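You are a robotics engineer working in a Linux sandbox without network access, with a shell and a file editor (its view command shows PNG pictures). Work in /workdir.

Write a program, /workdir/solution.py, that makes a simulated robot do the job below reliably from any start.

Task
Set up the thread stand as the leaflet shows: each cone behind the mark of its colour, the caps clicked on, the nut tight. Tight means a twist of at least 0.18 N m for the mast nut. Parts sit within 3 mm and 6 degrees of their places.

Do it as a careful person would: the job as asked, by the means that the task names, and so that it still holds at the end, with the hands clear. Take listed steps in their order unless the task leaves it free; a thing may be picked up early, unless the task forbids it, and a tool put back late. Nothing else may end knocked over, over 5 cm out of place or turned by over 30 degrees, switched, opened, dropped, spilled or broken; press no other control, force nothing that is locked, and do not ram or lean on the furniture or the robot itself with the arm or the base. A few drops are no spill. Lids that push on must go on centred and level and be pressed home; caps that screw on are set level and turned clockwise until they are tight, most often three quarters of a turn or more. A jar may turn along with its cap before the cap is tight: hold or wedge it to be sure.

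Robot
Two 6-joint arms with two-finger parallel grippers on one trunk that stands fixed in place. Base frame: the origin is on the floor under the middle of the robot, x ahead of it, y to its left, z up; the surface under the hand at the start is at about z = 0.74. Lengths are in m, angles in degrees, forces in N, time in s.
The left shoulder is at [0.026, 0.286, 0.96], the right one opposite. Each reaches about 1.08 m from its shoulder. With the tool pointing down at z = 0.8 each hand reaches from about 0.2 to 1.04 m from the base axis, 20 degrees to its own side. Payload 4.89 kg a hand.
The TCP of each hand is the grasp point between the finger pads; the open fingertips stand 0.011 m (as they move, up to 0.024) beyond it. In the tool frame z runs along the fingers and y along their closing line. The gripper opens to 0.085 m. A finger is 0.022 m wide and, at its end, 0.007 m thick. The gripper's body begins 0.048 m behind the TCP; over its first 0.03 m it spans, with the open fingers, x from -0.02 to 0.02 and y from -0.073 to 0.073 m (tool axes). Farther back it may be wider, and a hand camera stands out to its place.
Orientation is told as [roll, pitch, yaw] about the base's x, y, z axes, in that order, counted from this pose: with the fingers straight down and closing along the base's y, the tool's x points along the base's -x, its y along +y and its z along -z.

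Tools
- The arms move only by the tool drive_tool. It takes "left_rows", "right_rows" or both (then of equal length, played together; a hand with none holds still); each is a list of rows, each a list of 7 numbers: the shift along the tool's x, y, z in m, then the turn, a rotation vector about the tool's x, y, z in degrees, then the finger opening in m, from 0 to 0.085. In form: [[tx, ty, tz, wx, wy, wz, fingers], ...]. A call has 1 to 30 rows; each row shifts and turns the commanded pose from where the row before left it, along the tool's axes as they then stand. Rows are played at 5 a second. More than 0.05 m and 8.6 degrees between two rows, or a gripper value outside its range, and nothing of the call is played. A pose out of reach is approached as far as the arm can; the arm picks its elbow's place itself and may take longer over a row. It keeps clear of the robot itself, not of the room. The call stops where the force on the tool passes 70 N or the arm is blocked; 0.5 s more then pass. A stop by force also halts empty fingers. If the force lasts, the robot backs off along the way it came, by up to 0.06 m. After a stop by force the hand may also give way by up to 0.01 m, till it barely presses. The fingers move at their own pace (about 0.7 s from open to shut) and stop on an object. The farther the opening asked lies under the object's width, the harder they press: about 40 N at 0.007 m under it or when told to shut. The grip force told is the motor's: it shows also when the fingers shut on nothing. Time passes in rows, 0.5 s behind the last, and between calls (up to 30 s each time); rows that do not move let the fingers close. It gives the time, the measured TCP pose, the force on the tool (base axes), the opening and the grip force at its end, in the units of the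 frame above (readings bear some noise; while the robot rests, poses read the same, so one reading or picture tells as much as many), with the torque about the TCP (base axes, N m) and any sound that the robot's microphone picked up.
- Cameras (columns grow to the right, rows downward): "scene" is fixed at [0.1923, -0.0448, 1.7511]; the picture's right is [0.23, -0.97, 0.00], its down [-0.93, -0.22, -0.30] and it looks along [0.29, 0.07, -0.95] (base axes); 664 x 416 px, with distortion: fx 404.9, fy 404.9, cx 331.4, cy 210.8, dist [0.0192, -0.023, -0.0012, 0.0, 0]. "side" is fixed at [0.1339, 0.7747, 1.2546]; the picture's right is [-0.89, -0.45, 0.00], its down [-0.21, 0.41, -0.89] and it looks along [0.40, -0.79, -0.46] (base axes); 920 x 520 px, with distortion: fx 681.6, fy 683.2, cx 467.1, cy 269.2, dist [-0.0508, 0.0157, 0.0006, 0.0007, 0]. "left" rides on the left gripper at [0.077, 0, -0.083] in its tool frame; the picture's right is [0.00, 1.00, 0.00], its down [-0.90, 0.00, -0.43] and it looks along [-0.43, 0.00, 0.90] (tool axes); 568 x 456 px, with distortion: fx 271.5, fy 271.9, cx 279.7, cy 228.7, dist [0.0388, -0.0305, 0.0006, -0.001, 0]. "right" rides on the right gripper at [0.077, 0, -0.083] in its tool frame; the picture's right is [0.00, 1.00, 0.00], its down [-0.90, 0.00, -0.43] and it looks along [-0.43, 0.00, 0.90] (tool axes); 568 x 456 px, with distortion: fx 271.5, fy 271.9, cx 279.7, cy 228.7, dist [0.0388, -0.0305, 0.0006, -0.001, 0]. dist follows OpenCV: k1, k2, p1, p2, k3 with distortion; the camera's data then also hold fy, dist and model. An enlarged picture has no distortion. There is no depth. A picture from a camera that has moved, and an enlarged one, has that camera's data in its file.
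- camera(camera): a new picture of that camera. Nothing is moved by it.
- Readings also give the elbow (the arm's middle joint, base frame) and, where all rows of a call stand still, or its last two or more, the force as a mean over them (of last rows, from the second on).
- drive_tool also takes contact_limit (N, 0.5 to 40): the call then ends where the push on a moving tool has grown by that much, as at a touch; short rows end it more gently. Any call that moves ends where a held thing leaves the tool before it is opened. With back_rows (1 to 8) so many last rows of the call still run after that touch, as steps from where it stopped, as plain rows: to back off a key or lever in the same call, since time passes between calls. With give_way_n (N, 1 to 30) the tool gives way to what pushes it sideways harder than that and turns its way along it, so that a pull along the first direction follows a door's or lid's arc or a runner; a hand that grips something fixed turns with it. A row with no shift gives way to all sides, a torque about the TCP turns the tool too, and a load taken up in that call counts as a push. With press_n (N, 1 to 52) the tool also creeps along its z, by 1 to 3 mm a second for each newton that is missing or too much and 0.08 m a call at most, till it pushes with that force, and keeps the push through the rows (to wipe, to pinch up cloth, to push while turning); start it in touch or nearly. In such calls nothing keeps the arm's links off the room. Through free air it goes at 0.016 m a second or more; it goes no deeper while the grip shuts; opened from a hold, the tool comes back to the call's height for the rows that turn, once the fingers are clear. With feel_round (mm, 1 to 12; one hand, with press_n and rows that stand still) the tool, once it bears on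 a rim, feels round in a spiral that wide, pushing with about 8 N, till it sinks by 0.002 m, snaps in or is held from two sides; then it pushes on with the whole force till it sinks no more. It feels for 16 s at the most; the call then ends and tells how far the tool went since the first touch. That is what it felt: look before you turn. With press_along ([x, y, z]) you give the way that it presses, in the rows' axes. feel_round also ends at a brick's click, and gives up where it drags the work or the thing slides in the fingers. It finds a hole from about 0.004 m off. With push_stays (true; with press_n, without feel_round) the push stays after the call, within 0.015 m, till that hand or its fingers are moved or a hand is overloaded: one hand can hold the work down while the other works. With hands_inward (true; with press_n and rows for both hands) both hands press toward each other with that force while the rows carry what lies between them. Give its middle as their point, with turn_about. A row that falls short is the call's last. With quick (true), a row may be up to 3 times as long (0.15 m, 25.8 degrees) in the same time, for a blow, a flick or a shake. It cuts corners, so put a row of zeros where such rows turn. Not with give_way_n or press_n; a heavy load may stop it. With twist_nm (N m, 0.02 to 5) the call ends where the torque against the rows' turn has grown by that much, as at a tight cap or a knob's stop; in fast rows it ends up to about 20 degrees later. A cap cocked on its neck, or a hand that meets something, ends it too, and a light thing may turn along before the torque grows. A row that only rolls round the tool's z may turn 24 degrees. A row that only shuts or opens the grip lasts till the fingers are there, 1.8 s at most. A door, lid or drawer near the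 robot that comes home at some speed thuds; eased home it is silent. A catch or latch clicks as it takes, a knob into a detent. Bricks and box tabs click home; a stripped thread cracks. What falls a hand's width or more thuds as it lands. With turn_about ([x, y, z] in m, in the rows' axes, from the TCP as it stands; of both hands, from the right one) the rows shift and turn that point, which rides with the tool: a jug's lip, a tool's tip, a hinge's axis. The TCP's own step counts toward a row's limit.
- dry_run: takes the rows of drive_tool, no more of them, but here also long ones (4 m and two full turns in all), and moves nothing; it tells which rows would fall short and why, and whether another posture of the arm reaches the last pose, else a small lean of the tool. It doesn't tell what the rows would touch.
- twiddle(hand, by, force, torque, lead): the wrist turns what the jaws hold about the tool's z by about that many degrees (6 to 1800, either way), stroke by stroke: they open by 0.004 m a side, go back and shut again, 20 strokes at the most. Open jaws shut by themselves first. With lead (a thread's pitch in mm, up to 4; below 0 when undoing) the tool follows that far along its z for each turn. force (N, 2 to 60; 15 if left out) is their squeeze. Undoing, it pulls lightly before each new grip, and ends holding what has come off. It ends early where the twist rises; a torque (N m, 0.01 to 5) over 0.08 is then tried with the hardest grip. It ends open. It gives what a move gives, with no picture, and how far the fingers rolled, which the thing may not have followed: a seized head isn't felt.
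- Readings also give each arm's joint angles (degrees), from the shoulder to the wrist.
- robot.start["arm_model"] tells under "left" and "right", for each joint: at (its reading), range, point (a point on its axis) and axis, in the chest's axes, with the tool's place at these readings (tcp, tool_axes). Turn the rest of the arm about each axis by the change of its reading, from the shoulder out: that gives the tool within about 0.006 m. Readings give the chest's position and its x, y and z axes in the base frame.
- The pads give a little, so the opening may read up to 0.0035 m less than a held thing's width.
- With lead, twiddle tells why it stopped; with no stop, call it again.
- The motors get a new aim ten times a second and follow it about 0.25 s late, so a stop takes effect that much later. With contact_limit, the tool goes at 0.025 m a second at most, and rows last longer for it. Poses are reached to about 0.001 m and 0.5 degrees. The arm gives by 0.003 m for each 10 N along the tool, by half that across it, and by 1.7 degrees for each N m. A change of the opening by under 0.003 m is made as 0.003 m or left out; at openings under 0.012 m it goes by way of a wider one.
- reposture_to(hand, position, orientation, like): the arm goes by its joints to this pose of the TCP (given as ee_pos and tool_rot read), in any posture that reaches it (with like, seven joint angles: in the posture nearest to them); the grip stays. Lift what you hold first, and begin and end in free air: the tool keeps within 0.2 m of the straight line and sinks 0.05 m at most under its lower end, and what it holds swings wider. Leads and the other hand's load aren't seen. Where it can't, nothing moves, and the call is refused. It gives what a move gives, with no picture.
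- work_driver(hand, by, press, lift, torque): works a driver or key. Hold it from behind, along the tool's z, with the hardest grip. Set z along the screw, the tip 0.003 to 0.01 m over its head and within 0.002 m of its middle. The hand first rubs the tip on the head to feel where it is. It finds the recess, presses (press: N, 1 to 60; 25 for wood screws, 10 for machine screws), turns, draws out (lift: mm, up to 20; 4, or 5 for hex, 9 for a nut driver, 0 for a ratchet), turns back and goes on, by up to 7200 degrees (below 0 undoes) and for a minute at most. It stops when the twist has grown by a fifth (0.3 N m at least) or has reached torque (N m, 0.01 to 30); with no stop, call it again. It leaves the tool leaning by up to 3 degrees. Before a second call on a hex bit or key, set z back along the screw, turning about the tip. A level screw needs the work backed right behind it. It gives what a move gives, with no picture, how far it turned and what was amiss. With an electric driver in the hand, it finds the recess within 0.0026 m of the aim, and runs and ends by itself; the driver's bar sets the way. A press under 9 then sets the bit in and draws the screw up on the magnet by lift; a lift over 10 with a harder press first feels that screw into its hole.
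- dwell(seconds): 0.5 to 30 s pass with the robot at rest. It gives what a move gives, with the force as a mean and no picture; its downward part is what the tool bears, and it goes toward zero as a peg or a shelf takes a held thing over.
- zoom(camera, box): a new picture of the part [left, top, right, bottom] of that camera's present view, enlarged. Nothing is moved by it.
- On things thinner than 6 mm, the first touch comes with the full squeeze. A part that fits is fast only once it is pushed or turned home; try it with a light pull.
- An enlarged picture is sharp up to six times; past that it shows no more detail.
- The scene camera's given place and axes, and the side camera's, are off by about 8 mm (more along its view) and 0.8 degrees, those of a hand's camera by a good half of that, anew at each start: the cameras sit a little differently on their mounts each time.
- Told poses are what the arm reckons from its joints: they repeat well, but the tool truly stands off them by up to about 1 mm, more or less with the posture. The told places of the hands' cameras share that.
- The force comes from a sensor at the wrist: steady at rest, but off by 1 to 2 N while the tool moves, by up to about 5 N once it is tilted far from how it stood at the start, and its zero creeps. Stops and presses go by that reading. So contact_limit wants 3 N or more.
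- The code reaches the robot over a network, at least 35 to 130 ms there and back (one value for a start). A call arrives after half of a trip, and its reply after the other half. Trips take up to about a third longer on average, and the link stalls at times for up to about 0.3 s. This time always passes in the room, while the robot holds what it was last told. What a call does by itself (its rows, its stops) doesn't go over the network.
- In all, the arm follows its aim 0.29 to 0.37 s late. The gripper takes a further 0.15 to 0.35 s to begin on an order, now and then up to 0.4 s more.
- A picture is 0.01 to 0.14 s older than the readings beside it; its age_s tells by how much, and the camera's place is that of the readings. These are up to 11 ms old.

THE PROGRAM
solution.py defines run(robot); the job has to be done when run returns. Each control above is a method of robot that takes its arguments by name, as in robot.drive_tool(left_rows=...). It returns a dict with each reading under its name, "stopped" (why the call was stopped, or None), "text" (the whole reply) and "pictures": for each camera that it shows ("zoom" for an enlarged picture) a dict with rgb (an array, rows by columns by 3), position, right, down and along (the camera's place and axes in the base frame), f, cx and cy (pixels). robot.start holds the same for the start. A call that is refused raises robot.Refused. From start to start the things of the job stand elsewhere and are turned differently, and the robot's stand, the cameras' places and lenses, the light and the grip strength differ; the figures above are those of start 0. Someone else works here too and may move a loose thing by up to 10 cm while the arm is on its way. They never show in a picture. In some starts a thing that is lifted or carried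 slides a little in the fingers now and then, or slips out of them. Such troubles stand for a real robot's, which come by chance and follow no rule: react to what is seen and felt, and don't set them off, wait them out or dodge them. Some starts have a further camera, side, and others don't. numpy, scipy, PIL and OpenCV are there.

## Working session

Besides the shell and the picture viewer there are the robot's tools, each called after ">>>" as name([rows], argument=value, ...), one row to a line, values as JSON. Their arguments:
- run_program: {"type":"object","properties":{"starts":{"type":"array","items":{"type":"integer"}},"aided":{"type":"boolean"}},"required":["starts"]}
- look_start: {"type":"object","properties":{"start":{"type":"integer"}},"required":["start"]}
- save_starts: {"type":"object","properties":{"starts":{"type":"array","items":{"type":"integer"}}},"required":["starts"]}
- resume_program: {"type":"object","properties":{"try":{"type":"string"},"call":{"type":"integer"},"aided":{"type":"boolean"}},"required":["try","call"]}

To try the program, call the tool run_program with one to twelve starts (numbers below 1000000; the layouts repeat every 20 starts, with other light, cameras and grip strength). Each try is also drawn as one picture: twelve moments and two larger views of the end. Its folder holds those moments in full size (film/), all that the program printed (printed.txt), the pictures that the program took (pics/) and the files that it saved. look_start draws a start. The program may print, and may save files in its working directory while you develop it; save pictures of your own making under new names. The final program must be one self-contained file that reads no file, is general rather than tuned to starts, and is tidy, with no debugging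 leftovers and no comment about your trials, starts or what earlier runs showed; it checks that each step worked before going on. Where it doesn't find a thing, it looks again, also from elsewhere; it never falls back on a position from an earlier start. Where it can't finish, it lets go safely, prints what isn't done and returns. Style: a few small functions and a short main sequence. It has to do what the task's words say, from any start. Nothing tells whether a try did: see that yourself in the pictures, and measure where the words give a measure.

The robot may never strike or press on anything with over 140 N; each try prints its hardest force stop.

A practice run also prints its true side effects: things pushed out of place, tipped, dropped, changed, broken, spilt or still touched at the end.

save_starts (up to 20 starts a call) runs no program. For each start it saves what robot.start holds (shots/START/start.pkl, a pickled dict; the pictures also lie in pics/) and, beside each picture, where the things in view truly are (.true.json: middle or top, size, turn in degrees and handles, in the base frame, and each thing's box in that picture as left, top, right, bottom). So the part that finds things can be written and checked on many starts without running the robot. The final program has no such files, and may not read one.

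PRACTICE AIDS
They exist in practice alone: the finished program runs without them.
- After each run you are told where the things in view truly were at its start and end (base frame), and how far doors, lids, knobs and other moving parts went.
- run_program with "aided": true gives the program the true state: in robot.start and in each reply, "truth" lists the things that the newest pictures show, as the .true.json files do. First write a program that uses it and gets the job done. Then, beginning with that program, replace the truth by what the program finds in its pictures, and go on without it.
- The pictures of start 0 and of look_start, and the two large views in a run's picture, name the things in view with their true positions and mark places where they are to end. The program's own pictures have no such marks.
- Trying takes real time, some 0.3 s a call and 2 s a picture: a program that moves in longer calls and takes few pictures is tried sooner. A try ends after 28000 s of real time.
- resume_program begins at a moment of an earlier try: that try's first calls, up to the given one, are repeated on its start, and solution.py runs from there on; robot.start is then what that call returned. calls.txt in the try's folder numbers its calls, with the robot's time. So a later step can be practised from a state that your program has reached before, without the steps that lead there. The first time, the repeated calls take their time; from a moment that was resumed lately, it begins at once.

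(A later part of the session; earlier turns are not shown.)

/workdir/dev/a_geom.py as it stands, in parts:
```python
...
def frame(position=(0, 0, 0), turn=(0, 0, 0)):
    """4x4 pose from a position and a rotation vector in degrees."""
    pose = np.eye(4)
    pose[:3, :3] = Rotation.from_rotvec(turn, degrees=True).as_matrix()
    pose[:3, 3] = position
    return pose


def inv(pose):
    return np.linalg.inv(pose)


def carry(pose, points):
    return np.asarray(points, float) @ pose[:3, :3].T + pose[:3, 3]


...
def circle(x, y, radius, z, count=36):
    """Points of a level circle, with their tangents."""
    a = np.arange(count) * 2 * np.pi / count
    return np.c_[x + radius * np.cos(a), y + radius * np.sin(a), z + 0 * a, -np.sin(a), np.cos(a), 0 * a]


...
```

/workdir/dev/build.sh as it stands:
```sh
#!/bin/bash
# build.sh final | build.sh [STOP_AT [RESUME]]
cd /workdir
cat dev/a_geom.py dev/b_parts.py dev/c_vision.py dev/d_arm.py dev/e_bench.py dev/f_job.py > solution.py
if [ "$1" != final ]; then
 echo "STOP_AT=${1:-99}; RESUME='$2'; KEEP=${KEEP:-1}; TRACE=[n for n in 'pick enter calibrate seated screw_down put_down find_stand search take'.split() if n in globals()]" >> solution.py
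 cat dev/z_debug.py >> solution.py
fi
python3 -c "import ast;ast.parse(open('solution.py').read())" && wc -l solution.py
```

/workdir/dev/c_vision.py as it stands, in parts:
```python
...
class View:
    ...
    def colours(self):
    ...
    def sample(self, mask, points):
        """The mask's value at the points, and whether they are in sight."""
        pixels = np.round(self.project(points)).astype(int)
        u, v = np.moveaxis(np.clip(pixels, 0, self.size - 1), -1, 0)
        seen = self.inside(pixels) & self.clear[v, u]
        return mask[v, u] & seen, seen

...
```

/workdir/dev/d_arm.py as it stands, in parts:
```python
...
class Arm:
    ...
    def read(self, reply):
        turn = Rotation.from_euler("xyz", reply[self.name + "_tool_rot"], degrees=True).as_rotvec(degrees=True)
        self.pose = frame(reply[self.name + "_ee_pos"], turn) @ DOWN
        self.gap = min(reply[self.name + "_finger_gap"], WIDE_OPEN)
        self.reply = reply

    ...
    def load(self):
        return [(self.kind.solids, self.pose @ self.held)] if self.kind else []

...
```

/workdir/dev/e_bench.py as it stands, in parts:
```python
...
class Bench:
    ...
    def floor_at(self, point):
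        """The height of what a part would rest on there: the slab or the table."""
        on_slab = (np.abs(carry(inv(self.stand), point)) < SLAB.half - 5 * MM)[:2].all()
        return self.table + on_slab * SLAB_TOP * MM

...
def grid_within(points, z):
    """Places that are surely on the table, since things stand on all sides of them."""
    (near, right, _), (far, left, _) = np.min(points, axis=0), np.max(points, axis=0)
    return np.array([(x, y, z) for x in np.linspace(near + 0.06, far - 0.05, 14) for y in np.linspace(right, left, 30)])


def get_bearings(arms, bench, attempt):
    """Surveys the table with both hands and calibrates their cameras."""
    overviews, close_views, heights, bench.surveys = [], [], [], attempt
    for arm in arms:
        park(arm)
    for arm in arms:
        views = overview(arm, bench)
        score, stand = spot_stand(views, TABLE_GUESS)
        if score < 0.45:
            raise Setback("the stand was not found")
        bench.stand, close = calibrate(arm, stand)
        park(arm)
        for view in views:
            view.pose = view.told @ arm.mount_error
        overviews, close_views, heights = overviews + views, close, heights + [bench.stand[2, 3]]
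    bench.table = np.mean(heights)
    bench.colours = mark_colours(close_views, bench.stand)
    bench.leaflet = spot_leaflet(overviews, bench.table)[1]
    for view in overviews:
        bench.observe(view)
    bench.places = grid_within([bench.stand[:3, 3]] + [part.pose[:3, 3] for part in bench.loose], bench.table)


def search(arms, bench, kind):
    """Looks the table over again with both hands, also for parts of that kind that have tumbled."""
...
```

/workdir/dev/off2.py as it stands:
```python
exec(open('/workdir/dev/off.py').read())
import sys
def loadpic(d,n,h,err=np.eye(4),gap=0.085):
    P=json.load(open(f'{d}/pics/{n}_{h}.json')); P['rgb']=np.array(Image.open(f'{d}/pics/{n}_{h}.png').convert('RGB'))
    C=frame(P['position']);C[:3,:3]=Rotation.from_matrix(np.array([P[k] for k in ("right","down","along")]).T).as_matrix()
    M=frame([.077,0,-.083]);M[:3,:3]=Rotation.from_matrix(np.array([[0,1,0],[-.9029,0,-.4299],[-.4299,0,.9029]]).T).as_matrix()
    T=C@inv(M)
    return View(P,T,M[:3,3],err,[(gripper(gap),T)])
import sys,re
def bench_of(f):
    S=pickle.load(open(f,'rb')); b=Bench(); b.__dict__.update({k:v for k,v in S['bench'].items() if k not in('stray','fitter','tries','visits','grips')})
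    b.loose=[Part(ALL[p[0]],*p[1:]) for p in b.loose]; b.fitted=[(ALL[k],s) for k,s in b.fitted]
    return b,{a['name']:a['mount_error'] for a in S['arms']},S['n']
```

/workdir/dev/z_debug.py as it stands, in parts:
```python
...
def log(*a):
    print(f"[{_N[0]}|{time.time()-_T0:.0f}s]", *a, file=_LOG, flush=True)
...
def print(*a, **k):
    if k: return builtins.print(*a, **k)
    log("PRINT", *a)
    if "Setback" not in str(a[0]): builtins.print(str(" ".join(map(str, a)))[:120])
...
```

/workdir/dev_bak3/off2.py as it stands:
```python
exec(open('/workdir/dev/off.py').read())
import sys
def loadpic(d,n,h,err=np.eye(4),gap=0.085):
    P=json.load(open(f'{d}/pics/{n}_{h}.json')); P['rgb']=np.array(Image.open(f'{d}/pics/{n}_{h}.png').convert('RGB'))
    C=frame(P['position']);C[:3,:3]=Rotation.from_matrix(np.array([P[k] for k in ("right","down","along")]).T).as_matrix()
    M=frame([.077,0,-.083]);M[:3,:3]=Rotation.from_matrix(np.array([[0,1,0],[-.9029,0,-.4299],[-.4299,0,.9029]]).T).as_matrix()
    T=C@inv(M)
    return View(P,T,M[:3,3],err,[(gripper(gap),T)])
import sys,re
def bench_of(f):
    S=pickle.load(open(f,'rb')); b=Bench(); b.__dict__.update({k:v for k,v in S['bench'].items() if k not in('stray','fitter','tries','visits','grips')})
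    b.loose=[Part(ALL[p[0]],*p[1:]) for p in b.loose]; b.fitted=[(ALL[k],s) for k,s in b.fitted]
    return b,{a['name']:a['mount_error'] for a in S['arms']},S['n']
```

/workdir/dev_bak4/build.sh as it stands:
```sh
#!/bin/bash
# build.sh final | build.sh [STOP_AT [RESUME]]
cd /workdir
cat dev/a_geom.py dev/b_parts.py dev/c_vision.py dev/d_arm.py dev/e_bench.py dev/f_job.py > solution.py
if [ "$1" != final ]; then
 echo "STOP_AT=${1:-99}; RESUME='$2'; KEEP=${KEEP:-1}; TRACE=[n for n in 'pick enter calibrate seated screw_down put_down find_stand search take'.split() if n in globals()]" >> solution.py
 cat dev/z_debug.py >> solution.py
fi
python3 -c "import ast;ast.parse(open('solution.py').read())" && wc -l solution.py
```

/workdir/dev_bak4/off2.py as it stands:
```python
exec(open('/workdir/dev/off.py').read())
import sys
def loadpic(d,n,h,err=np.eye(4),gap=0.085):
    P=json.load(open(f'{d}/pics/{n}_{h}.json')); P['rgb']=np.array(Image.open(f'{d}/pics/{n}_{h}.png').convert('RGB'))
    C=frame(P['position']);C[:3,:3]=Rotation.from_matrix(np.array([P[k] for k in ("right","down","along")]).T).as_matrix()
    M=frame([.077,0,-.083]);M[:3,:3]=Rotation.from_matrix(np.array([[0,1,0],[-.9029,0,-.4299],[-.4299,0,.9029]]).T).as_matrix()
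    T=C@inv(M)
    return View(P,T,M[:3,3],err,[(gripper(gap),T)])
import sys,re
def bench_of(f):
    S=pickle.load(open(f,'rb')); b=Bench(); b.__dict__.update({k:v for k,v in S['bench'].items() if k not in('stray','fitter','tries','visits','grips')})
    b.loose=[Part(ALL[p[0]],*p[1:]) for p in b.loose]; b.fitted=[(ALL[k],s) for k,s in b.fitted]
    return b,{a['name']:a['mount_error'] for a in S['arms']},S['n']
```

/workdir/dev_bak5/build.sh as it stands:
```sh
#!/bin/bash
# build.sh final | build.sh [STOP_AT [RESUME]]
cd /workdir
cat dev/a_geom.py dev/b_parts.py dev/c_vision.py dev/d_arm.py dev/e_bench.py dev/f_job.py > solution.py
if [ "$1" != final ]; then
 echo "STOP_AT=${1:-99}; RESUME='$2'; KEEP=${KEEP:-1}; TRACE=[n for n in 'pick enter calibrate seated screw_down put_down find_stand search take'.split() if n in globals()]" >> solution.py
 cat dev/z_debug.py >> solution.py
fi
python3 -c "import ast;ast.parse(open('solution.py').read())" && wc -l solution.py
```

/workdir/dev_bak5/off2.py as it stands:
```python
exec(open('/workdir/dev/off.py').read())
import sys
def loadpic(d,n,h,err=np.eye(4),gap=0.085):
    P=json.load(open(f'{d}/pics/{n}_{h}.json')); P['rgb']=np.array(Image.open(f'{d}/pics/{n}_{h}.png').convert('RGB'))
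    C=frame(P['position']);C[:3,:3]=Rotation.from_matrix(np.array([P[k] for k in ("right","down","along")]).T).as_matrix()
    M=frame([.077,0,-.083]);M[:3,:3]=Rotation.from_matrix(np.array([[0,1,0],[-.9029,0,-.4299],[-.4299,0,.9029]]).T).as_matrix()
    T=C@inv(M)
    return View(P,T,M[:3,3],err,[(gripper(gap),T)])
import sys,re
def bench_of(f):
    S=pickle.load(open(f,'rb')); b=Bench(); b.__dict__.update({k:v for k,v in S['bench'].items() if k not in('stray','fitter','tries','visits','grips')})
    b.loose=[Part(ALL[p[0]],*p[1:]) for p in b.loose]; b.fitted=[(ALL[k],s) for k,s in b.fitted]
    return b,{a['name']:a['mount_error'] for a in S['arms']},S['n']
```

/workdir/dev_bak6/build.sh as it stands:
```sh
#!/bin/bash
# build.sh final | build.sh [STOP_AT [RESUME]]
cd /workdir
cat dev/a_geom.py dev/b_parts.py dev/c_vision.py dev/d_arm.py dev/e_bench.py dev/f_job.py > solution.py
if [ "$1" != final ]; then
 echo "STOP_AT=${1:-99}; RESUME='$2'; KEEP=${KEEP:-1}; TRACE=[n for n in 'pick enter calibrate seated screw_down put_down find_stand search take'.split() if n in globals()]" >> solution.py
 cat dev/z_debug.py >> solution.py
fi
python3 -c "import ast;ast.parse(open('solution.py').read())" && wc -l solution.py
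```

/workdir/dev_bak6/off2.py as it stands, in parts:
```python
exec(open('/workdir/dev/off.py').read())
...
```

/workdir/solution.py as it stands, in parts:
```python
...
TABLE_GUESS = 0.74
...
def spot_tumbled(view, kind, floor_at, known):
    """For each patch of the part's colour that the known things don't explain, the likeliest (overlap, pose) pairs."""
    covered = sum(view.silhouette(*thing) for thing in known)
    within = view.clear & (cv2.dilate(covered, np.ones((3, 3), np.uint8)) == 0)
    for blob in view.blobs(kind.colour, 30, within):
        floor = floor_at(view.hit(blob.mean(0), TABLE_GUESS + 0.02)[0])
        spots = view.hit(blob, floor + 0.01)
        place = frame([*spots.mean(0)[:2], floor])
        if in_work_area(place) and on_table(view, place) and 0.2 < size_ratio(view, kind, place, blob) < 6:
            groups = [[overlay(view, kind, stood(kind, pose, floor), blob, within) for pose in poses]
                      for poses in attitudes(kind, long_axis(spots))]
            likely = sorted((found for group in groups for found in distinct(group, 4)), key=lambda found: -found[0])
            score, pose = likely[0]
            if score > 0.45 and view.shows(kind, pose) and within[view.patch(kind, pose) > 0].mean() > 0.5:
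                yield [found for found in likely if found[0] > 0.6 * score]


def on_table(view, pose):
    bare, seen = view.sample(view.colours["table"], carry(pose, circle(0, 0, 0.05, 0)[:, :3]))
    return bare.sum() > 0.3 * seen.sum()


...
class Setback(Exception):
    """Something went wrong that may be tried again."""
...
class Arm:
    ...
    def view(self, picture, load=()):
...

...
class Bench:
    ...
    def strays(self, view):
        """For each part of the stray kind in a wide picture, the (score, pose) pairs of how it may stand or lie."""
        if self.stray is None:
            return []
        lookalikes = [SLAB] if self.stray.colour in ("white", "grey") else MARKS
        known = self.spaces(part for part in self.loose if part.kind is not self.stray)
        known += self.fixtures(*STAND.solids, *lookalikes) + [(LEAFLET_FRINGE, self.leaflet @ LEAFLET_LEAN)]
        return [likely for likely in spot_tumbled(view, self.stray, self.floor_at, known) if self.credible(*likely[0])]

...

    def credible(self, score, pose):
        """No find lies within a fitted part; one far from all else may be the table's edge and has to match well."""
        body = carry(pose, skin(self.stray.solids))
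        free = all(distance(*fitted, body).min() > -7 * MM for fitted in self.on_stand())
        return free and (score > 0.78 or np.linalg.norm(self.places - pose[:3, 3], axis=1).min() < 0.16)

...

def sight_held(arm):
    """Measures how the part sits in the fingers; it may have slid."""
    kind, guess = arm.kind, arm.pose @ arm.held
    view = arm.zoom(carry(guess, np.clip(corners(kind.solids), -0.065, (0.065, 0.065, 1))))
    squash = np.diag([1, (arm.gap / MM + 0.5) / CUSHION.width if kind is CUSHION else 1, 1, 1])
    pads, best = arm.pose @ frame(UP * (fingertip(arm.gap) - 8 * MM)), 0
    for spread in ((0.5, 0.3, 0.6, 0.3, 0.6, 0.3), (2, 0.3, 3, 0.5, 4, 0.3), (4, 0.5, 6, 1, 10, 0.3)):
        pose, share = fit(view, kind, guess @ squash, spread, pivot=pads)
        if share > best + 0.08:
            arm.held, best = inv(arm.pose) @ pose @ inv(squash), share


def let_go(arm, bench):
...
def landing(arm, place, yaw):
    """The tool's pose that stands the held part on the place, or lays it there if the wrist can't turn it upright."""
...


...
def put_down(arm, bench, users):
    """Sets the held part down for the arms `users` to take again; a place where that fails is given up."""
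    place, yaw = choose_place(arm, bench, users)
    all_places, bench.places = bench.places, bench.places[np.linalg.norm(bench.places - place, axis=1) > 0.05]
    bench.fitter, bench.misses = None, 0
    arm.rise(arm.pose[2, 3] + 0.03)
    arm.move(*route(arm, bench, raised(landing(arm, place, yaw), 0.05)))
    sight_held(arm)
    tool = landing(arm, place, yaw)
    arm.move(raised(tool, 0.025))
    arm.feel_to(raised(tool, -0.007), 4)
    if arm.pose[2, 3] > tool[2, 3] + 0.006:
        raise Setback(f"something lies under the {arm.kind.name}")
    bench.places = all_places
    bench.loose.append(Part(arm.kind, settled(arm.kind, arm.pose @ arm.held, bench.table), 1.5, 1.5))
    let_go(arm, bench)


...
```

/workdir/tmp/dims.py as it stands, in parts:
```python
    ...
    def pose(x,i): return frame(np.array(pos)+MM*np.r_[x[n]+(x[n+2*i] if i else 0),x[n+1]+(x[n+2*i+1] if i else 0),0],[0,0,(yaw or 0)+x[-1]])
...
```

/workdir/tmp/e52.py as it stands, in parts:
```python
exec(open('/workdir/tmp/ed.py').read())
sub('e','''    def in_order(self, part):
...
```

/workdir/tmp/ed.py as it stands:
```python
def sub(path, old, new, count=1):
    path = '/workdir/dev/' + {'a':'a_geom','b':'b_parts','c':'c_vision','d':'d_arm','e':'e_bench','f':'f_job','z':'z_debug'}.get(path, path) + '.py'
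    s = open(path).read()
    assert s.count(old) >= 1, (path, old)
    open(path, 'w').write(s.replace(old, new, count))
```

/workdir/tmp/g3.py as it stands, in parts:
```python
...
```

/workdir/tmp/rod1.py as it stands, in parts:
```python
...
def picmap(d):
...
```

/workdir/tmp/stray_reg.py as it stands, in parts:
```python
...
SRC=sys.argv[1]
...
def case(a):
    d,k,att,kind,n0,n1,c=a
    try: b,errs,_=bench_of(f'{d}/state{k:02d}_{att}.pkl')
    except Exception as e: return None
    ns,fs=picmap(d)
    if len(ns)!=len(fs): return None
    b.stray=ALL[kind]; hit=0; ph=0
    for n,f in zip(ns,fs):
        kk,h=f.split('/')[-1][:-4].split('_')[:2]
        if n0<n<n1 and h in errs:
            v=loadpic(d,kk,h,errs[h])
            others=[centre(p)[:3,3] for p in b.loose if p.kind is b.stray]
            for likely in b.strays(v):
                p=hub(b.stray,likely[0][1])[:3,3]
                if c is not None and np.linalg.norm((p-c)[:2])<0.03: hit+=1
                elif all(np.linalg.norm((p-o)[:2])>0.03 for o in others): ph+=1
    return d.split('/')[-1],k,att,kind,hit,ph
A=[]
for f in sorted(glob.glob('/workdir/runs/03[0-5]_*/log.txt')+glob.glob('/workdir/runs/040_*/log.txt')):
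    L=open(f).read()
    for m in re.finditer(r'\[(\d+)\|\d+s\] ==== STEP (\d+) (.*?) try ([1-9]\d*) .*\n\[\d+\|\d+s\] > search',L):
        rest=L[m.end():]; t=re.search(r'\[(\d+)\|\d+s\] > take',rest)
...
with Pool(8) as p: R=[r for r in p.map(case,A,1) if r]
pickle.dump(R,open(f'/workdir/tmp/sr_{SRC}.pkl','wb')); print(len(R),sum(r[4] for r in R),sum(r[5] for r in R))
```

```bash
cd /workdir; sed -n '/STEP 3 cushion try 0/,/STEP 4 /p' runs/043_start102/log.txt | grep -E "STEP|measured|grip |SETBACK|> put|> enter|contact_limit|fit cushion" | awk '/fit cushion/{if(n++<1||1){last=$0;if(c++<0)print}; held[++k]=$0; next} {if(k&&$0!~/measured/){b=held[1];for(i=1;i<=k;i++)print held[i]}; k=0; print}' | sed 's/  */ /g; s/, /,/g; s/loose:.*//; s/Tq.*\]//' | cut -c1-170 | head -56
```

```text
[146|233s] ==== STEP 3 cushion try 0 
[149|239s] measured cushion 10 hub [ 699.6 -657.5 767.2] tilt 91.4 head -162.4 
[152|243s] drive r 1 {'contact_limit': 5} t 257.4 [0.6997,-0.6581,0.8125] [0.0,0.2,-72.5] F [0.0,0.4,0.7] gap 0.0204 0.0  
[155|246s] drive r 6 {'contact_limit': 6} t 262.9 [0.654,-0.6721,0.8057] [41.9,-0.2,-72.3] F [0.9,0.4,-0.6] gap 0.0 29.8  
[156|248s] drive r 1 {'contact_limit': 4} t 264.1 [0.6539,-0.6722,0.7936] [41.9,-0.2,-72.2] F [0.5,0.8,-0.3] gap 0.0 29.9  
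[159|251s] SETBACK the cushion stood on its edge
[161|252s] ==== STEP 3 cushion try 1 
[190|302s] measured cushion 8 hub [459.7 -17.3 758.7] tilt 0.0 head -163.3 
[191|305s] grip [-105. 0. 0.07] crowd 611 2.2s
[193|309s] measured cushion 1 hub [459.9 -16.9 758.9] tilt 0.0 head -120.5 
[195|310s] drive r 1 {'contact_limit': 5} t 334.5 [0.4603,-0.0168,0.7778] [-0.1,0.2,-104.7] F [-0.2,0.3,0.3] gap 0.0664 0.0  
[196|313s] > enter right cushion
[200|325s] fit cushion share 0.31 (480.4,-16.9,876.3|[ 0.1 -0.2 89.9]) d (0.6,0.1,0.6|[-0.1 -0. -0. ])
[200|325s] fit cushion share 0.55 (480.2,-13.5,877.5|[ 9.7 -9.8 89.4]) d (4.0,0.3,1.8|[ -0.2 -12.3 -0.1])
[200|325s] fit cushion share 0.61 (480.6,-11.4,875.9|[ 15.7 -15.6 88.9]) d (6.0,-0.1,0.1|[ -0. -19.8 -0. ])
[204|334s] drive r 2 {'contact_limit': 12} t 349.9 [0.4797,-0.0518,0.8806] [0.1,12.2,90.2] F [-0.1,0.3,0.1] gap 0.052 29.6  STOP stopped in row 1 (right hand): the force 
[204|334s] SETBACK the cushion missed the pin
[206|339s] ==== STEP 3 cushion try 2 
[206|339s] > enter right cushion
[209|343s] fit cushion share 0.32 (480.5,-17.7,869.5|[-0.4 0.3 90.1]) d (0.1,-0.1,-0.4|[-0.1 0.4 -0. ])
[209|343s] fit cushion share 0.34 (480.4,-15.8,867.7|[-2.7 2.7 90.1]) d (2.0,0.0,-2.2|[0. 3.4 0. ])
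[209|343s] fit cushion share 0.44 (479.7,-11.5,863.8|[ 11.1 -10.7 89.6]) d (6.3,0.7,-6.0|[ 0.3 -13.9 -0.1])
[209|343s] SETBACK the cushion has turned in the fingers
[213|351s] ==== STEP 3 cushion try 3 
[213|351s] > put_down right 
[217|359s] fit cushion share 0.12 (427.8,-498.6,791.3|[ -0.6 -0.3 -105.1]) d (0.9,-0.6,0.6|[-0.1 -0.3 -0. ])
[217|359s] fit cushion share 0.23 (426.8,-503.7,798.2|[ -3.1 -2.3 -105. ]) d (6.1,-0.2,7.4|[-0.1 -3.1 0. ])
[217|359s] fit cushion share 0.23 (425.6,-504.4,797.3|[ -6.1 -4.1 -104.8]) d (7.0,-1.1,6.5|[-0.4 -6.1 0.2])
[219|362s] drive r 1 {'contact_limit': 4} t 372.9 [0.4296,-0.4924,0.7829] [0.0,29.1,-104.9] F [0.5,0.9,-0.8] gap 0.0524 36.8  STOP stopped in row 1 (right hand): the forc
[219|362s] SETBACK something lies under the cushion
[221|365s] ==== STEP 3 cushion try 4 
[221|365s] > put_down right 
[225|370s] fit cushion share 0.22 (483.6,-498.0,791.7|[ -0.2 -0.3 -105.2]) d (1.2,-0.2,0.7|[ 0.1 -0.3 -0. ])
[225|370s] fit cushion share 0.24 (483.2,-500.6,793.0|[ -4.7 -3.7 -105.1]) d (3.8,0.1,1.9|[ 0.1 -5.1 -0. ])
[225|370s] fit cushion share 0.24 (483.5,-498.0,791.5|[ -1.2 -0.6 -105.1]) d (1.3,-0.3,0.5|[-0.2 -1.1 0.1])
[227|373s] drive r 1 {'contact_limit': 4} t 383.0 [0.4847,-0.4914,0.7829] [-0.1,29.6,-105.2] F [0.5,0.7,-0.9] gap 0.0524 36.6  STOP stopped in row 1 (right hand): the for
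[227|373s] SETBACK something lies under the cushion
[229|376s] ==== STEP 3 cushion try 5 
[229|376s] > put_down right 
[233|381s] fit cushion share 0.33 (539.4,-498.3,792.7|[ -0.3 -0.7 -105.1]) d (1.0,-0.2,0.3|[-0. -0.5 -0. ])
[233|381s] fit cushion share 0.28 (539.6,-499.0,793.4|[ -0.2 -0.7 -105. ]) d (1.6,0.2,1.0|[ 0.1 -0.4 0. ])
[233|381s] fit cushion share 0.24 (539.2,-498.9,789.3|[ 0.9 0.2 -105.1]) d (1.6,-0.3,-3.0|[ 0.1 0.8 -0.1])
[235|384s] drive r 1 {'contact_limit': 4} t 393.1 [0.54,-0.4903,0.7826] [0.0,29.7,-104.9] F [0.6,1.0,-0.1] gap 0.0524 36.6  STOP stopped in row 1 (right hand): the force 
[235|384s] SETBACK something lies under the cushion
[239|393s] ==== STEP 3 cushion try 6 
[239|393s] > put_down right 
[243|401s] fit cushion share 0.28 (374.5,-496.2,792.7|[ -0.2 -0. -105. ]) d (0.1,-0.2,0.3|[-0.1 -0.4 -0. ])
[243|401s] fit cushion share 0.25 (374.7,-496.4,790.3|[ 2.8 1.8 -104.9]) d (0.2,0.1,-2.1|[ 0.2 2.7 -0. ])
[243|402s] fit cushion share 0.26 (374.8,-497.1,791.5|[ -4.9 -3.9 -104.8]) d (0.9,0.4,-0.9|[ 0.1 -5.6 0. ])
[245|405s] drive r 1 {'contact_limit': 4} t 411.2 [0.3759,-0.491,0.7821] [0.3,30.3,-105.0] F [0.6,0.9,-0.8] gap 0.0524 36.6  STOP stopped in row 1 (right hand): the force
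[245|405s] SETBACK something lies under the cushion
[247|408s] ==== STEP 3 cushion try 7 
[247|408s] > put_down right 
[251|414s] fit cushion share 0.21 (373.7,-421.0,793.0|[ -0.5 -0.1 -105.1]) d (-0.3,-0.2,0.5|[-0.1 -0.3 -0. ])
[251|414s] fit cushion share 0.23 (373.8,-420.9,794.8|[ -2.8 -1.9 -105. ]) d (-0.4,-0.1,2.3|[-0. -2.7 -0. ])
[251|414s] fit cushion share 0.23 (373.8,-421.6,794.0|[ -5.5 -3.8 -104.8]) d (0.2,0.0,1.5|[-0.2 -5.6 0.1])
```

```bash
cd /workdir; python3 - <<'E'
s=open('tmp/stray_reg.py').read()
s=s.replace("hit=0; ph=0","hit=0; ph=0; rec=[]")
s=s.replace("                if c is not None and np.linalg.norm((p-c)[:2])<0.03: hit+=1\n                elif all(np.linalg.norm((p-o)[:2])>0.03 for o in others): ph+=1",
"""                bare,seen=v.sample(v.colours['table'],carry(frame([*p[:2],b.table]),circle(0,0,0.05,0)[:,:3]))
                real=c is not None and np.linalg.norm((p-c)[:2])<0.03
                if real or all(np.linalg.norm((p-o)[:2])>0.03 for o in others):
                    rec.append((real,likely[0][0],bare.sum()/max(seen.sum(),1),np.linalg.norm((b.places-p)[:,:2],axis=1).min(),*p[:2],b.floor_at(p)>b.table)); hit+=real; ph+=not real""")
s=s.replace("kind,hit,ph\n","kind,hit,ph,rec\n").replace("+glob.glob('/workdir/runs/040_*/log.txt')","+glob.glob('/workdir/runs/04[03]_*/log.txt')").replace("    L=open(f).read()\n","    if '035_start83' in f: continue\n    L=open(f).read()\n").replace("sr_{SRC}","sr2_{SRC}")
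open('tmp/stray_reg2.py','w').write(s)
E
export OMP_NUM_THREADS=1 OPENBLAS_NUM_THREADS=1; python3 tmp/stray_reg2.py dev; python3 - <<'E'
import pickle,numpy as np,matplotlib
E
python3 - <<'E'
import pickle,numpy as np
np.set_printoptions(precision=2,suppress=True,linewidth=200)
R=pickle.load(open('/workdir/tmp/sr2_dev.pkl','rb'))
A=np.array([r for c in R for r in c[6]],float)
for lo,hi in((0,.04),(.04,.08),(.08,.12),(.12,.16),(.16,1)):
    for real in (1,0):
        m=(A[:,0]==real)&(A[:,3]>=lo)&(A[:,3]<hi)&(A[:,6]==0)
        print(lo,hi,'real' if real else 'phan',m.sum(),np.histogram(A[m,2],[0,.3,.4,.5,.6,.7,.8,.9,1.01])[0])
print('slab',A[A[:,6]==1][:,0].astype(int).tolist()); print([(c[0][4:],c[3],sum(1 for r in c[6] if r[6] and not r[0])) for c in R if any(r[6] and not r[0] for r in c[6])])
E
sed -n '/STEP 16 mast foot try 0/,/STEP 17/p' runs/043_start102/log.txt | grep -E "SETBACK|contact_limit|fit (mast|socket)|press_n" | sed 's/  */ /g; s/, /,/g; s/Tq.*\]//' | cut -c1-150 | sed -n 7,20p
```

```text
116 382 151
0 0.04 real 273 [ 0  5 10 20 50 39 53 96]
0 0.04 phan 81 [ 0  2  1  1  4  4 34 35]
0.04 0.08 real 40 [ 0  0  0  2  4  8 19  7]
0.04 0.08 phan 14 [0 0 3 0 1 4 3 3]
0.08 0.12 real 23 [0 0 0 1 6 4 9 3]
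0.08 0.12 phan 26 [0 2 2 7 4 7 1 3]
0.12 0.16 real 0 [0 0 0 0 0 0 0 0]
0.12 0.16 phan 8 [0 1 1 1 2 0 2 1]
0.16 1 real 6 [0 0 0 0 0 1 5 0]
0.16 1 phan 4 [0 0 0 1 1 0 2 0]
slab [0, 0, 0, 0, 0, 0, 1, 1, 1, 1, 1, 1, 1, 1, 1, 1, 1, 1, 1, 1, 1, 1, 1, 1, 1, 1, 1, 0, 0, 0, 0, 0, 0, 0, 1, 1, 1, 1, 0, 1, 1, 1, 1, 0, 1, 1, 0, 1, 1, 0, 1, 0, 1, 1, 1, 1, 1, 1]
[('start73', 'cap', 1), ('start88', 'cap', 1), ('start102', 'cushion', 4), ('start145', 'cushion', 7), ('start145', 'cap', 2), ('start145', 'cap', 3)]
[710|1330s] drive r 1 {'contact_limit': 5} t 1161.2 [0.5051,-0.1557,0.8511] [0.3,-0.1,-84.6] F [-0.1,0.4,1.1] gap 0.0296 0.1  
[714|1340s] fit mast foot share 0.79 (481.0,34.9,881.2|[ -0.8 -0.3 -90.2]) d (0.8,0.0,-0.4|[-0.2 -0.6 -0. ])
[714|1340s] fit mast foot share 0.83 (480.8,33.9,878.5|[ -0.4 0.1 -90.2]) d (1.9,-0.2,-3.1|[-0.3 -0.1 -0. ])
[714|1340s] fit mast foot share 0.93 (481.0,38.7,878.7|[ 1.9 2.3 -90.2]) d (-3.0,-0.0,-2.9|[-0.2 2.8 -0. ])
[715|1341s] fit socket share 0.88 (480.4,69.8,775.2|[ 0. 0. -90.]) d (-0.0,-0.0,-0.1|[ 0. 0. -0.])
[718|1350s] drive r 1 {'contact_limit': 12} t 1171.8 [0.4796,0.0727,0.8847] [0.4,-3.1,-90.2] F [-0.1,0.3,1.7] gap 0.018 37.0  STOP stopped in row 1 (r
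[718|1350s] SETBACK the mast foot missed the socket
[723|1367s] fit mast foot share 0.91 (480.0,33.1,884.1|[ -1.3 -0.8 -90.2]) d (2.2,-0.2,-0.1|[-0. -1.3 0. ])
[723|1367s] fit mast foot share 0.81 (479.7,30.6,884.1|[ -2.6 -1.9 -90.2]) d (4.7,-0.5,-0.1|[-0.2 -2.9 -0. ])
[723|1367s] fit mast foot share 0.82 (479.7,30.6,884.1|[ -2.6 -1.9 -90.2]) d (4.8,-0.5,-0.1|[-0.2 -2.9 -0. ])
[724|1368s] fit socket share 0.82 (480.5,70.0,775.4|[ 0. 0. -90.]) d (-0.1,-0.0,0.0|[ 0. 0. -0.])
[727|1381s] drive r 1 {'contact_limit': 12} t 1182.5 [0.4802,0.0736,0.8671] [0.3,-1.8,-89.8] F [-0.6,-0.8,8.0] gap 0.018 36.7  
[728|1396s] drive r 5 {'press_n': 15,'press_along': [0.03141075907812829,-0.005233380199341555,0.9994928593771066]} t 1184.3 [0.4805,0.0733,0.865] [0.
[732|1420s] fit mast foot share 0.9 (480.5,69.1,754.7|[ -0.5 -0.4 -90.3]) d (0.8,-0.1,0.4|[-0.1 -0.5 -0.3])Traceback (most recent call last):
  File "<stdin>", line 1, in <module>
ModuleNotFoundError: No module named 'matplotlib'
```

```bash
cd /workdir; cat > tmp/g4.py <<'E'
exec(open('/workdir/tmp/rod1.py').read().split("def rodviews")[0])
d='/workdir/runs/043_start102'; ns,fs=picmap(d); M=dict(zip(ns,fs))
ims=[Image.open(M[148]).convert('RGB'),Image.open(d+'/f149cus.jpg').convert('RGB')]
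sh=Image.new('RGB',(1140,460))
for i,im in enumerate(ims): im.thumbnail((570,460)); sh.paste(im,(570*i,0))
sh.save('/workdir/tmp/s.png')
E
python3 tmp/g4.py; grep -E "^\[149\|" runs/043_start102/log.txt | grep -E "fit|hyp" | cut -c1-90 | head -8
```

```text
[149|238s]    hyp 0.45 tilt 90 head 148
[149|238s] fit cushion share 0.45 (699.9,-660.3,766.8|[-109.4   31.6  108.7]) d (0.4,8.3,4
[149|238s]    hyp 0.43 tilt 90 head 148
[149|238s]    hyp 0.45 tilt 90 head 148
[149|238s]    hyp 0.43 tilt 90 head 148
[149|238s]    hyp 0.35 tilt 90 head -31
[149|238s]    hyp 0.42 tilt 91 head -31
[149|238s]    hyp 0.53 tilt 92 head -163
```

View /workdir/tmp/s.png

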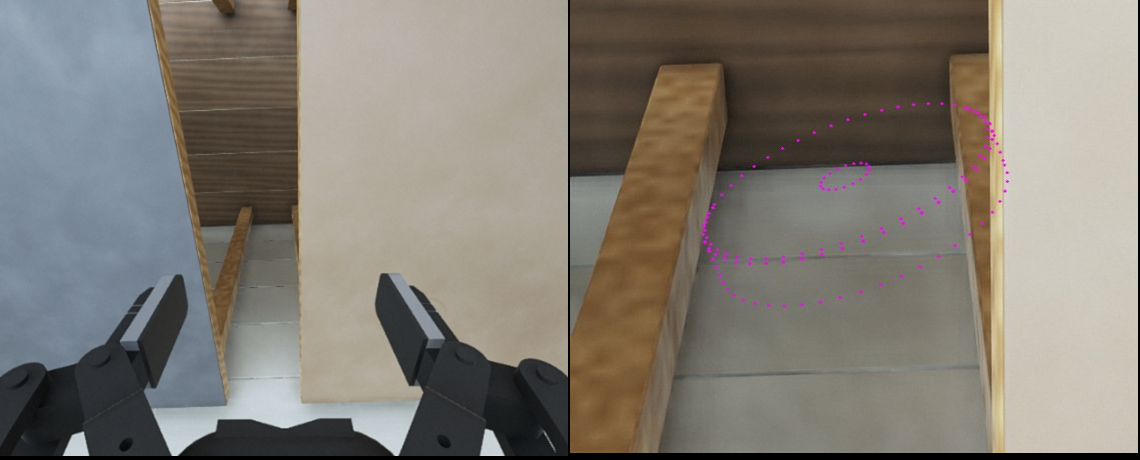

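```bash
cd /workdir; cat > tmp/e53.py <<'E'
exec(open('/workdir/tmp/ed.py').read())
sub('c','''def on_table(view, pose):
    bare, seen = view.sample(view.colours["table"], carry(pose, circle(0, 0, 0.05, 0)[:, :3]))
    return bare.sum() > 0.3 * seen.sum()''','''def on_table(view, pose, least):
    """Whether bare table shows on that share of a circle round the place."""
    bare, seen = view.sample(view.colours["table"], circle(*pose[:2, 3], 0.05, TABLE_GUESS)[:, :3])
    return bare.sum() > least * seen.sum()''')
sub('c','on_table(view, place)','on_table(view, place, 0.3)')
sub('e','''        return [likely for likely in spot_tumbled(view, self.stray, self.floor_at, known) if self.credible(*likely[0])]''',
'''        finds = spot_tumbled(view, self.stray, self.floor_at, known)
        return [likely for likely in finds if self.credible(view, *likely[0])]''')
sub('e','''    def credible(self, score, pose):
        """No find lies within a fitted part; one far from all else may be the table's edge and has to match well."""''',
'''    def credible(self, view, score, pose):
        """No find lies within a fitted part; one far from all else may be the floor and has to match well."""''')
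sub('e','''        return free and (score > 0.78 or np.linalg.norm(self.places - pose[:3, 3], axis=1).min() < 0.16)''',
'''        near = np.linalg.norm(self.places - pose[:3, 3], axis=1).min() < 0.14
        return free and (near or score > 0.78 and on_table(view, pose, 0.65))''')
sub('f','''    """Measures how the part sits in the fingers; it may have slid."""''','''    """Measures how the part sits in the fingers, as it may have slid, and tells whether it was seen well."""''')
sub('f','''            arm.held, best = inv(arm.pose) @ pose @ inv(squash), share
''','''            arm.held, best = inv(arm.pose) @ pose @ inv(squash), share
    return best > 0.45
''')
sub('f','''    sight_held(arm)
    tool = landing(arm, place, yaw)''','''    seen = sight_held(arm)
    tool = landing(arm, place, yaw)''')
sub('f','''    if arm.pose[2, 3] > tool[2, 3] + 0.006:
        raise Setback(f"something lies''','''    if seen and arm.pose[2, 3] > tool[2, 3] + 0.006:
        raise Setback(f"something lies''')
E
grep -n "^def circle" -A6 dev/a_geom.py; python3 tmp/e53.py; python3 tmp/g3.py | cut -c1-300;  KEEP=0 dev/build.sh 99; cat tmp/hook.py >> solution.py; sed -i 's/> 2700:/> 4000:/' solution.py
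```

```text
88:def circle(x, y, radius, z, count=36):
89-    """Points of a level circle, with their tangents."""
90-    a = np.arange(count) * 2 * np.pi / count
91-    return np.c_[x + radius * np.cos(a), y + radius * np.sin(a), z + 0 * a, -np.sin(a), np.cos(a), 0 * a]
92-
93-
94-def line(a, b):
85 [(0.96, [88, -10, 18], 0)] 87 [] 89 [] 91 [(0.97, [85, -9, 25], 16), (0.92, [71, 121, 11], 16)] 93 [(0.85, [126, -91, 11], 16), (0.95, [86, -12, 25], 16), (0.91, [72, 118, 11], 16)] 97 [(0.95, [92, -11, 25], 16)] 99 [(0.8, [104, -13, 41], 90)] 101 [] 103 [(0.97, [87, -10, 18], 0), (0.98, [72, 121
86 [(0.97, [86, -12, 18], 0)] 88 [] 90 [] 92 [] 94 [(0.94, [86, -12, 25], 16)] 98 [(0.95, [90, -12, 25], 16)] 100 [] 102 [] 104 [] 106 [(0.97, [113, -98, 11], 16), (0.94, [85, -13, 25], 16)] 
1918 solution.py
```

```bash
cd /workdir; python3 - <<'E'
import glob,re,pickle,numpy as np
n=0; ext=[]
for f in sorted(glob.glob('runs/0[234][0-9]_*/log.txt')):
    L=open(f).read(); m=re.search(r'STEP 0 cushion try 0 loose: (.*)',L)
    if not m: continue
    n+=1; P=[(k,int(x),int(y)) for k,x,y in re.findall(r'([a-z]+)(-?\d+),(-?\d+)',m.group(1))]
    odd=[p for p in P if abs(p[2])>50 or p[1]>80 or p[1]<25]
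    ext.append((min(p[1] for p in P),max(p[1] for p in P),min(p[2] for p in P),max(p[2] for p in P)))
    if odd or len(P)!=19: print(f[5:17],len(P),odd,end=' | ')
print(n, np.min(ext,0),np.max(ext,0))
E
```

```text
021_start44/ 19 [('hol', 86, 31)] | 023_start46/ 21 [('cap', 22, -13), ('rac', 20, -5)] | 023_start49/ 19 [('cus', 62, -51)] | 023_start50/ 20 [] | 023_start52/ 19 [('hol', 85, 22)] | 023_start53/ 19 [('nut', 89, -11)] | 023_start54/ 19 [('hol', 84, 38)] | 023_start55/ 19 [('hol', 88, 23)] | 026_start46/ 20 [('cap', 22, -13)] | 026_start53/ 19 [('nut', 88, -11)] | 026_start58/ 19 [('cus', 53, 51)] | 027_start44/ 19 [('hol', 86, 31)] | 027_start49/ 19 [('cus', 62, -51)] | 027_start52/ 19 [('hol', 85, 22)] | 027_start58/ 20 [('cus', 53, 51), ('cus', 95, -66)] | 030_start50/ 20 [] | 030_start54/ 19 [('hol', 84, 38)] | 030_start56/ 18 [] | 031_start60/ 19 [('red', 84, 26)] | 031_start62/ 20 [('cap', 22, -13)] | 031_start64/ 19 [('hol', 86, 31)] | 031_start69/ 19 [('cus', 62, -51)] | 031_start71/ 20 [] | 032_start72/ 19 [('hol', 85, 22)] | 032_start73/ 19 [('nut', 88, -11)] | 032_start74/ 19 [('hol', 85, 38)] | 032_start75/ 19 [('hol', 88, 23)] | 032_start78/ 19 [('cus', 53, 51)] | 032_start89/ 19 [('cus', 62, -51)] | 035_start80/ 19 [('red', 84, 26)] | 035_start83/ 18 [] | 035_start84/ 19 [('hol', 86, 31)] | 035_start93/ 19 [('nut', 88, -11)] | 035_start95/ 19 [('hol', 87, 23)] | 040_start139 18 [] | 040_start149 19 [('cus', 62, -51)] | 040_start159 20 [('cap', 22, -12)] | 043_start102 20 [('cap', 75, -65)] | 84 [ 20  62 -66  24] [ 48  95 -25  51]
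```

```bash
cd /workdir; cat > tmp/e54.py <<'E'
exec(open('/workdir/tmp/ed.py').read())
sub('c','''    bare, seen = view.sample(view.colours["table"], circle(*pose[:2, 3], 0.05, TABLE_GUESS)[:, :3])
    return bare.sum() > least * seen.sum()''','''    return view.sample(view.colours["table"], circle(*pose[:2, 3], 0.05, TABLE_GUESS)[:, :3])[0].mean() > least''')
sub('e','''    bench.places = grid_within([bench.stand[:3, 3]] + [part.pose[:3, 3] for part in bench.loose], bench.table)''',
'''    inland = [part.pose for part in bench.loose if any(on_table(view, part.pose, 0.65) for view in overviews)]
    bench.places = grid_within([pose[:3, 3] for pose in [bench.stand] + inland], bench.table)''')
E
python3 tmp/e54.py; cat > tmp/g5.py <<'E'
exec(open('/workdir/tmp/rod1.py').read().split("def rodviews")[0])
for d in '023_start46 026_start46 027_start58 031_start62 040_start159 043_start102 040_start139 040_start83 040_start149 040_start145 032_start78'.split():
    d='/workdir/runs/'+d; ns,fs=picmap(d); S=pickle.load(open(d+'/state00.pkl','rb'))
    errs={a['name']:a['mount_error'] for a in S['arms']}; loose=S['bench']['loose']
    vs=[]
    for n,f in zip(ns,fs):
        k,h=f.split('/')[-1][:-4].split('_')[:2]
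        if n<=S['n'] and h in errs: vs.append(loadpic(d,k,h,errs[h]))
    vs=vs[-20:-15]+vs[-10:-5]
    best=[max(v.sample(v.colours["table"], circle(*p[1][:2, 3], 0.05, TABLE_GUESS)[:, :3])[0].mean() for v in vs) for p in loose]
    P=np.array([p[1][:2,3] for p,b in zip(loose,best) if b>0.65])
    print(d[14:],[(p[0][:6],*np.int32(p[1][:2,3]*100).tolist(),round(float(b),2)) for p,b in zip(loose,best) if b<0.68],P.min(0),P.max(0))
E
python3 tmp/g5.py
```

```text
023_start46 [('cap', 21, -12, 0.61), ('rack', 20, -5, 0.5), ('rack', 51, -35, 0.5)] [ 0.3  -0.45] [0.76 0.3 ]
026_start46 [('cap', 21, -12, 0.42), ('rack', 50, -35, 0.5)] [ 0.3  -0.45] [0.75 0.3 ]
027_start58 [('rack', 65, -19, 0.47), ('cushio', 94, -65, 0.33), ('holder', 53, -5, 0.67)] [ 0.46 -0.27] [0.8  0.51]
031_start62 [('cap', 21, -12, 0.58), ('rack', 50, -18, 0.44)] [ 0.29 -0.25] [0.64 0.44]
040_start159 [('cap', 21, -12, 0.25), ('rack', 49, -30, 0.5), ('guide ', 26, -8, 0.58)] [ 0.28 -0.45] [0.62 0.39]
043_start102 [('rack', 50, -18, 0.5), ('cap', 75, -64, 0.39)] [ 0.29 -0.26] [0.64 0.44]
040_start139 [('rack', 49, -30, 0.47)] [ 0.28 -0.45] [0.62 0.39]
040_start83 [('rack', 57, -37, 0.5)] [ 0.32 -0.47] [0.67 0.31]
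040_start149 [('rack', 58, -40, 0.53)] [ 0.35 -0.51] [0.71 0.26]
040_start145 [('rack', 55, -22, 0.5)] [ 0.35 -0.29] [0.65 0.44]
032_start78 [('rack', 65, -19, 0.5), ('holder', 53, -5, 0.64)] [ 0.46 -0.27] [0.8  0.51]
```

```bash
cd /workdir; KEEP=0 dev/build.sh 99; cat tmp/hook.py >> solution.py; sed -i 's/> 2700:/> 4000:/' solution.py
```

```text
1918 solution.py
```

>>> run_program(starts=[145,159])

```text
start 145: the program ran to its end; ended at 1897 s after 1158 calls; force stops 0; side effects: none; picture: runs/044_start145/film.png
truly, at the start (base frame, m): thread stand base middle [0.508, 0.04, 0.801], turned -90.0 degrees; cone cushion middle [0.642, 0.07, 0.744], turned 2.0 degrees; cone holder middle [0.352, 0.218, 0.758], turned -21.0 degrees; thread cone middle [0.624, 0.202, 0.782], turned -76.0 degrees; cone cushion middle [0.417, 0.134, 0.744], turned 91.0 degrees; cone holder middle [0.416, 0.029, 0.758], turned -149.0 degrees; thread cone middle [0.542, 0.254, 0.782], turned -92.0 degrees; cone cushion middle [0.629, -0.034, 0.744], turned -102.0 degrees; cone holder middle [0.396, 0.326, 0.758], turned -79.0 degrees; thread cone middle [0.651, 0.318, 0.782], turned -99.0 degrees; cone cushion middle [0.416, -0.089, 0.744], turned 100.0 degrees; cone holder middle [0.497, 0.439, 0.758], turned 5.0 degrees; thread cone middle [0.552, 0.333, 0.782], turned -90.0 degrees; mast foot middle [0.552, -0.188, 0.795], turned -89.0 degrees; mast rod middle [0.553, -0.248, 0.802], turned -89.0 degrees; thread guide bar middle [0.355, 0.034, 0.745], turned -90.0 degrees
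truly, at the end (base frame, m): thread stand base middle [0.508, 0.039, 0.801], turned -90.0 degrees; cone cushion middle [0.516, 0.092, 0.758], turned 163.0 degrees; cone holder middle [0.516, -0.013, 0.781], turned 66.0 degrees; thread cone middle [0.517, 0.162, 0.805], turned -166.0 degrees; cone cushion middle [0.517, 0.161, 0.758], turned 0.0 degrees; cone holder middle [0.517, 0.092, 0.781], turned 115.0 degrees; thread cone middle [0.517, 0.092, 0.805], turned 165.0 degrees; cone cushion middle [0.516, -0.013, 0.758], turned -26.0 degrees; cone holder middle [0.516, -0.082, 0.781], turned 15.0 degrees; thread cone middle [0.517, -0.014, 0.805], turned -11.0 degrees; cone cushion middle [0.516, -0.083, 0.758], turned -165.0 degrees; cone holder middle [0.517, 0.161, 0.781], turned -84.0 degrees; thread cone middle [0.517, -0.082, 0.805], turned -1.0 degrees; mast foot middle [0.516, 0.04, 0.805], turned -90.0 degrees; mast rod middle [0.517, 0.04, 0.892], turned -90.0 degrees; thread guide bar middle [0.517, 0.04, 0.933], turned 90.0 degrees
nut not fitted

start 159: the program ran to its end; ended at 1374 s after 890 calls; force stops 0; side effects: none; picture: runs/044_start159/film.png
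truly, at the start (base frame, m): thread stand base middle [0.475, -0.039, 0.801], turned -95.0 degrees; cone cushion middle [0.313, 0.277, 0.744], turned 14.0 degrees; cone holder middle [0.28, 0.155, 0.758], turned -131.0 degrees; thread cone middle [0.603, 0.201, 0.782], turned 134.0 degrees; cone cushion middle [0.367, 0.102, 0.744], turned -90.0 degrees; cone holder middle [0.62, 0.39, 0.758], turned -68.0 degrees; thread cone middle [0.446, 0.182, 0.782], turned -76.0 degrees; cone cushion middle [0.591, -0.064, 0.744], turned -83.0 degrees; cone holder middle [0.352, 0.352, 0.758], turned 60.0 degrees; thread cone middle [0.586, 0.291, 0.782], turned -90.0 degrees; cone cushion middle [0.451, -0.453, 0.744], turned -173.0 degrees; cone holder middle [0.616, 0.047, 0.758], turned 2.0 degrees; thread cone middle [0.485, 0.297, 0.782], turned -89.0 degrees; mast foot middle [0.495, -0.279, 0.795], turned -82.0 degrees; mast rod middle [0.503, -0.339, 0.802], turned -82.0 degrees; thread guide bar middle [0.267, -0.089, 0.745], turned -87.0 degrees
truly, at the end (base frame, m): thread stand base middle [0.475, -0.039, 0.801], turned -95.0 degrees; cone cushion middle [0.473, -0.161, 0.758], turned 101.0 degrees; cone holder middle [0.479, -0.091, 0.781], turned -37.0 degrees; thread cone middle [0.494, 0.083, 0.805], turned 40.0 degrees; cone cushion middle [0.494, 0.082, 0.758], turned 174.0 degrees; thread cone middle [0.489, 0.013, 0.805], turned -171.0 degrees; cone cushion middle [0.479, -0.091, 0.758], turned 13.0 degrees; cone holder middle [0.473, -0.161, 0.781], turned 52.0 degrees; thread cone middle [0.479, -0.092, 0.805], turned -5.0 degrees; cone cushion middle [0.488, 0.013, 0.758], turned 3.0 degrees; cone holder middle [0.494, 0.083, 0.781], turned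 -92.0 degrees; thread cone middle [0.473, -0.161, 0.805], turned -4.0 degrees; mast foot middle [0.484, -0.039, 0.805], turned -96.0 degrees; mast rod middle [0.483, -0.039, 0.892], turned -96.0 degrees; thread guide bar middle [0.483, -0.039, 0.933], turned -93.0 degrees; spool cap middle [0.479, -0.091, 0.858], turned 58.0 degrees
The thread stand is set up.
```

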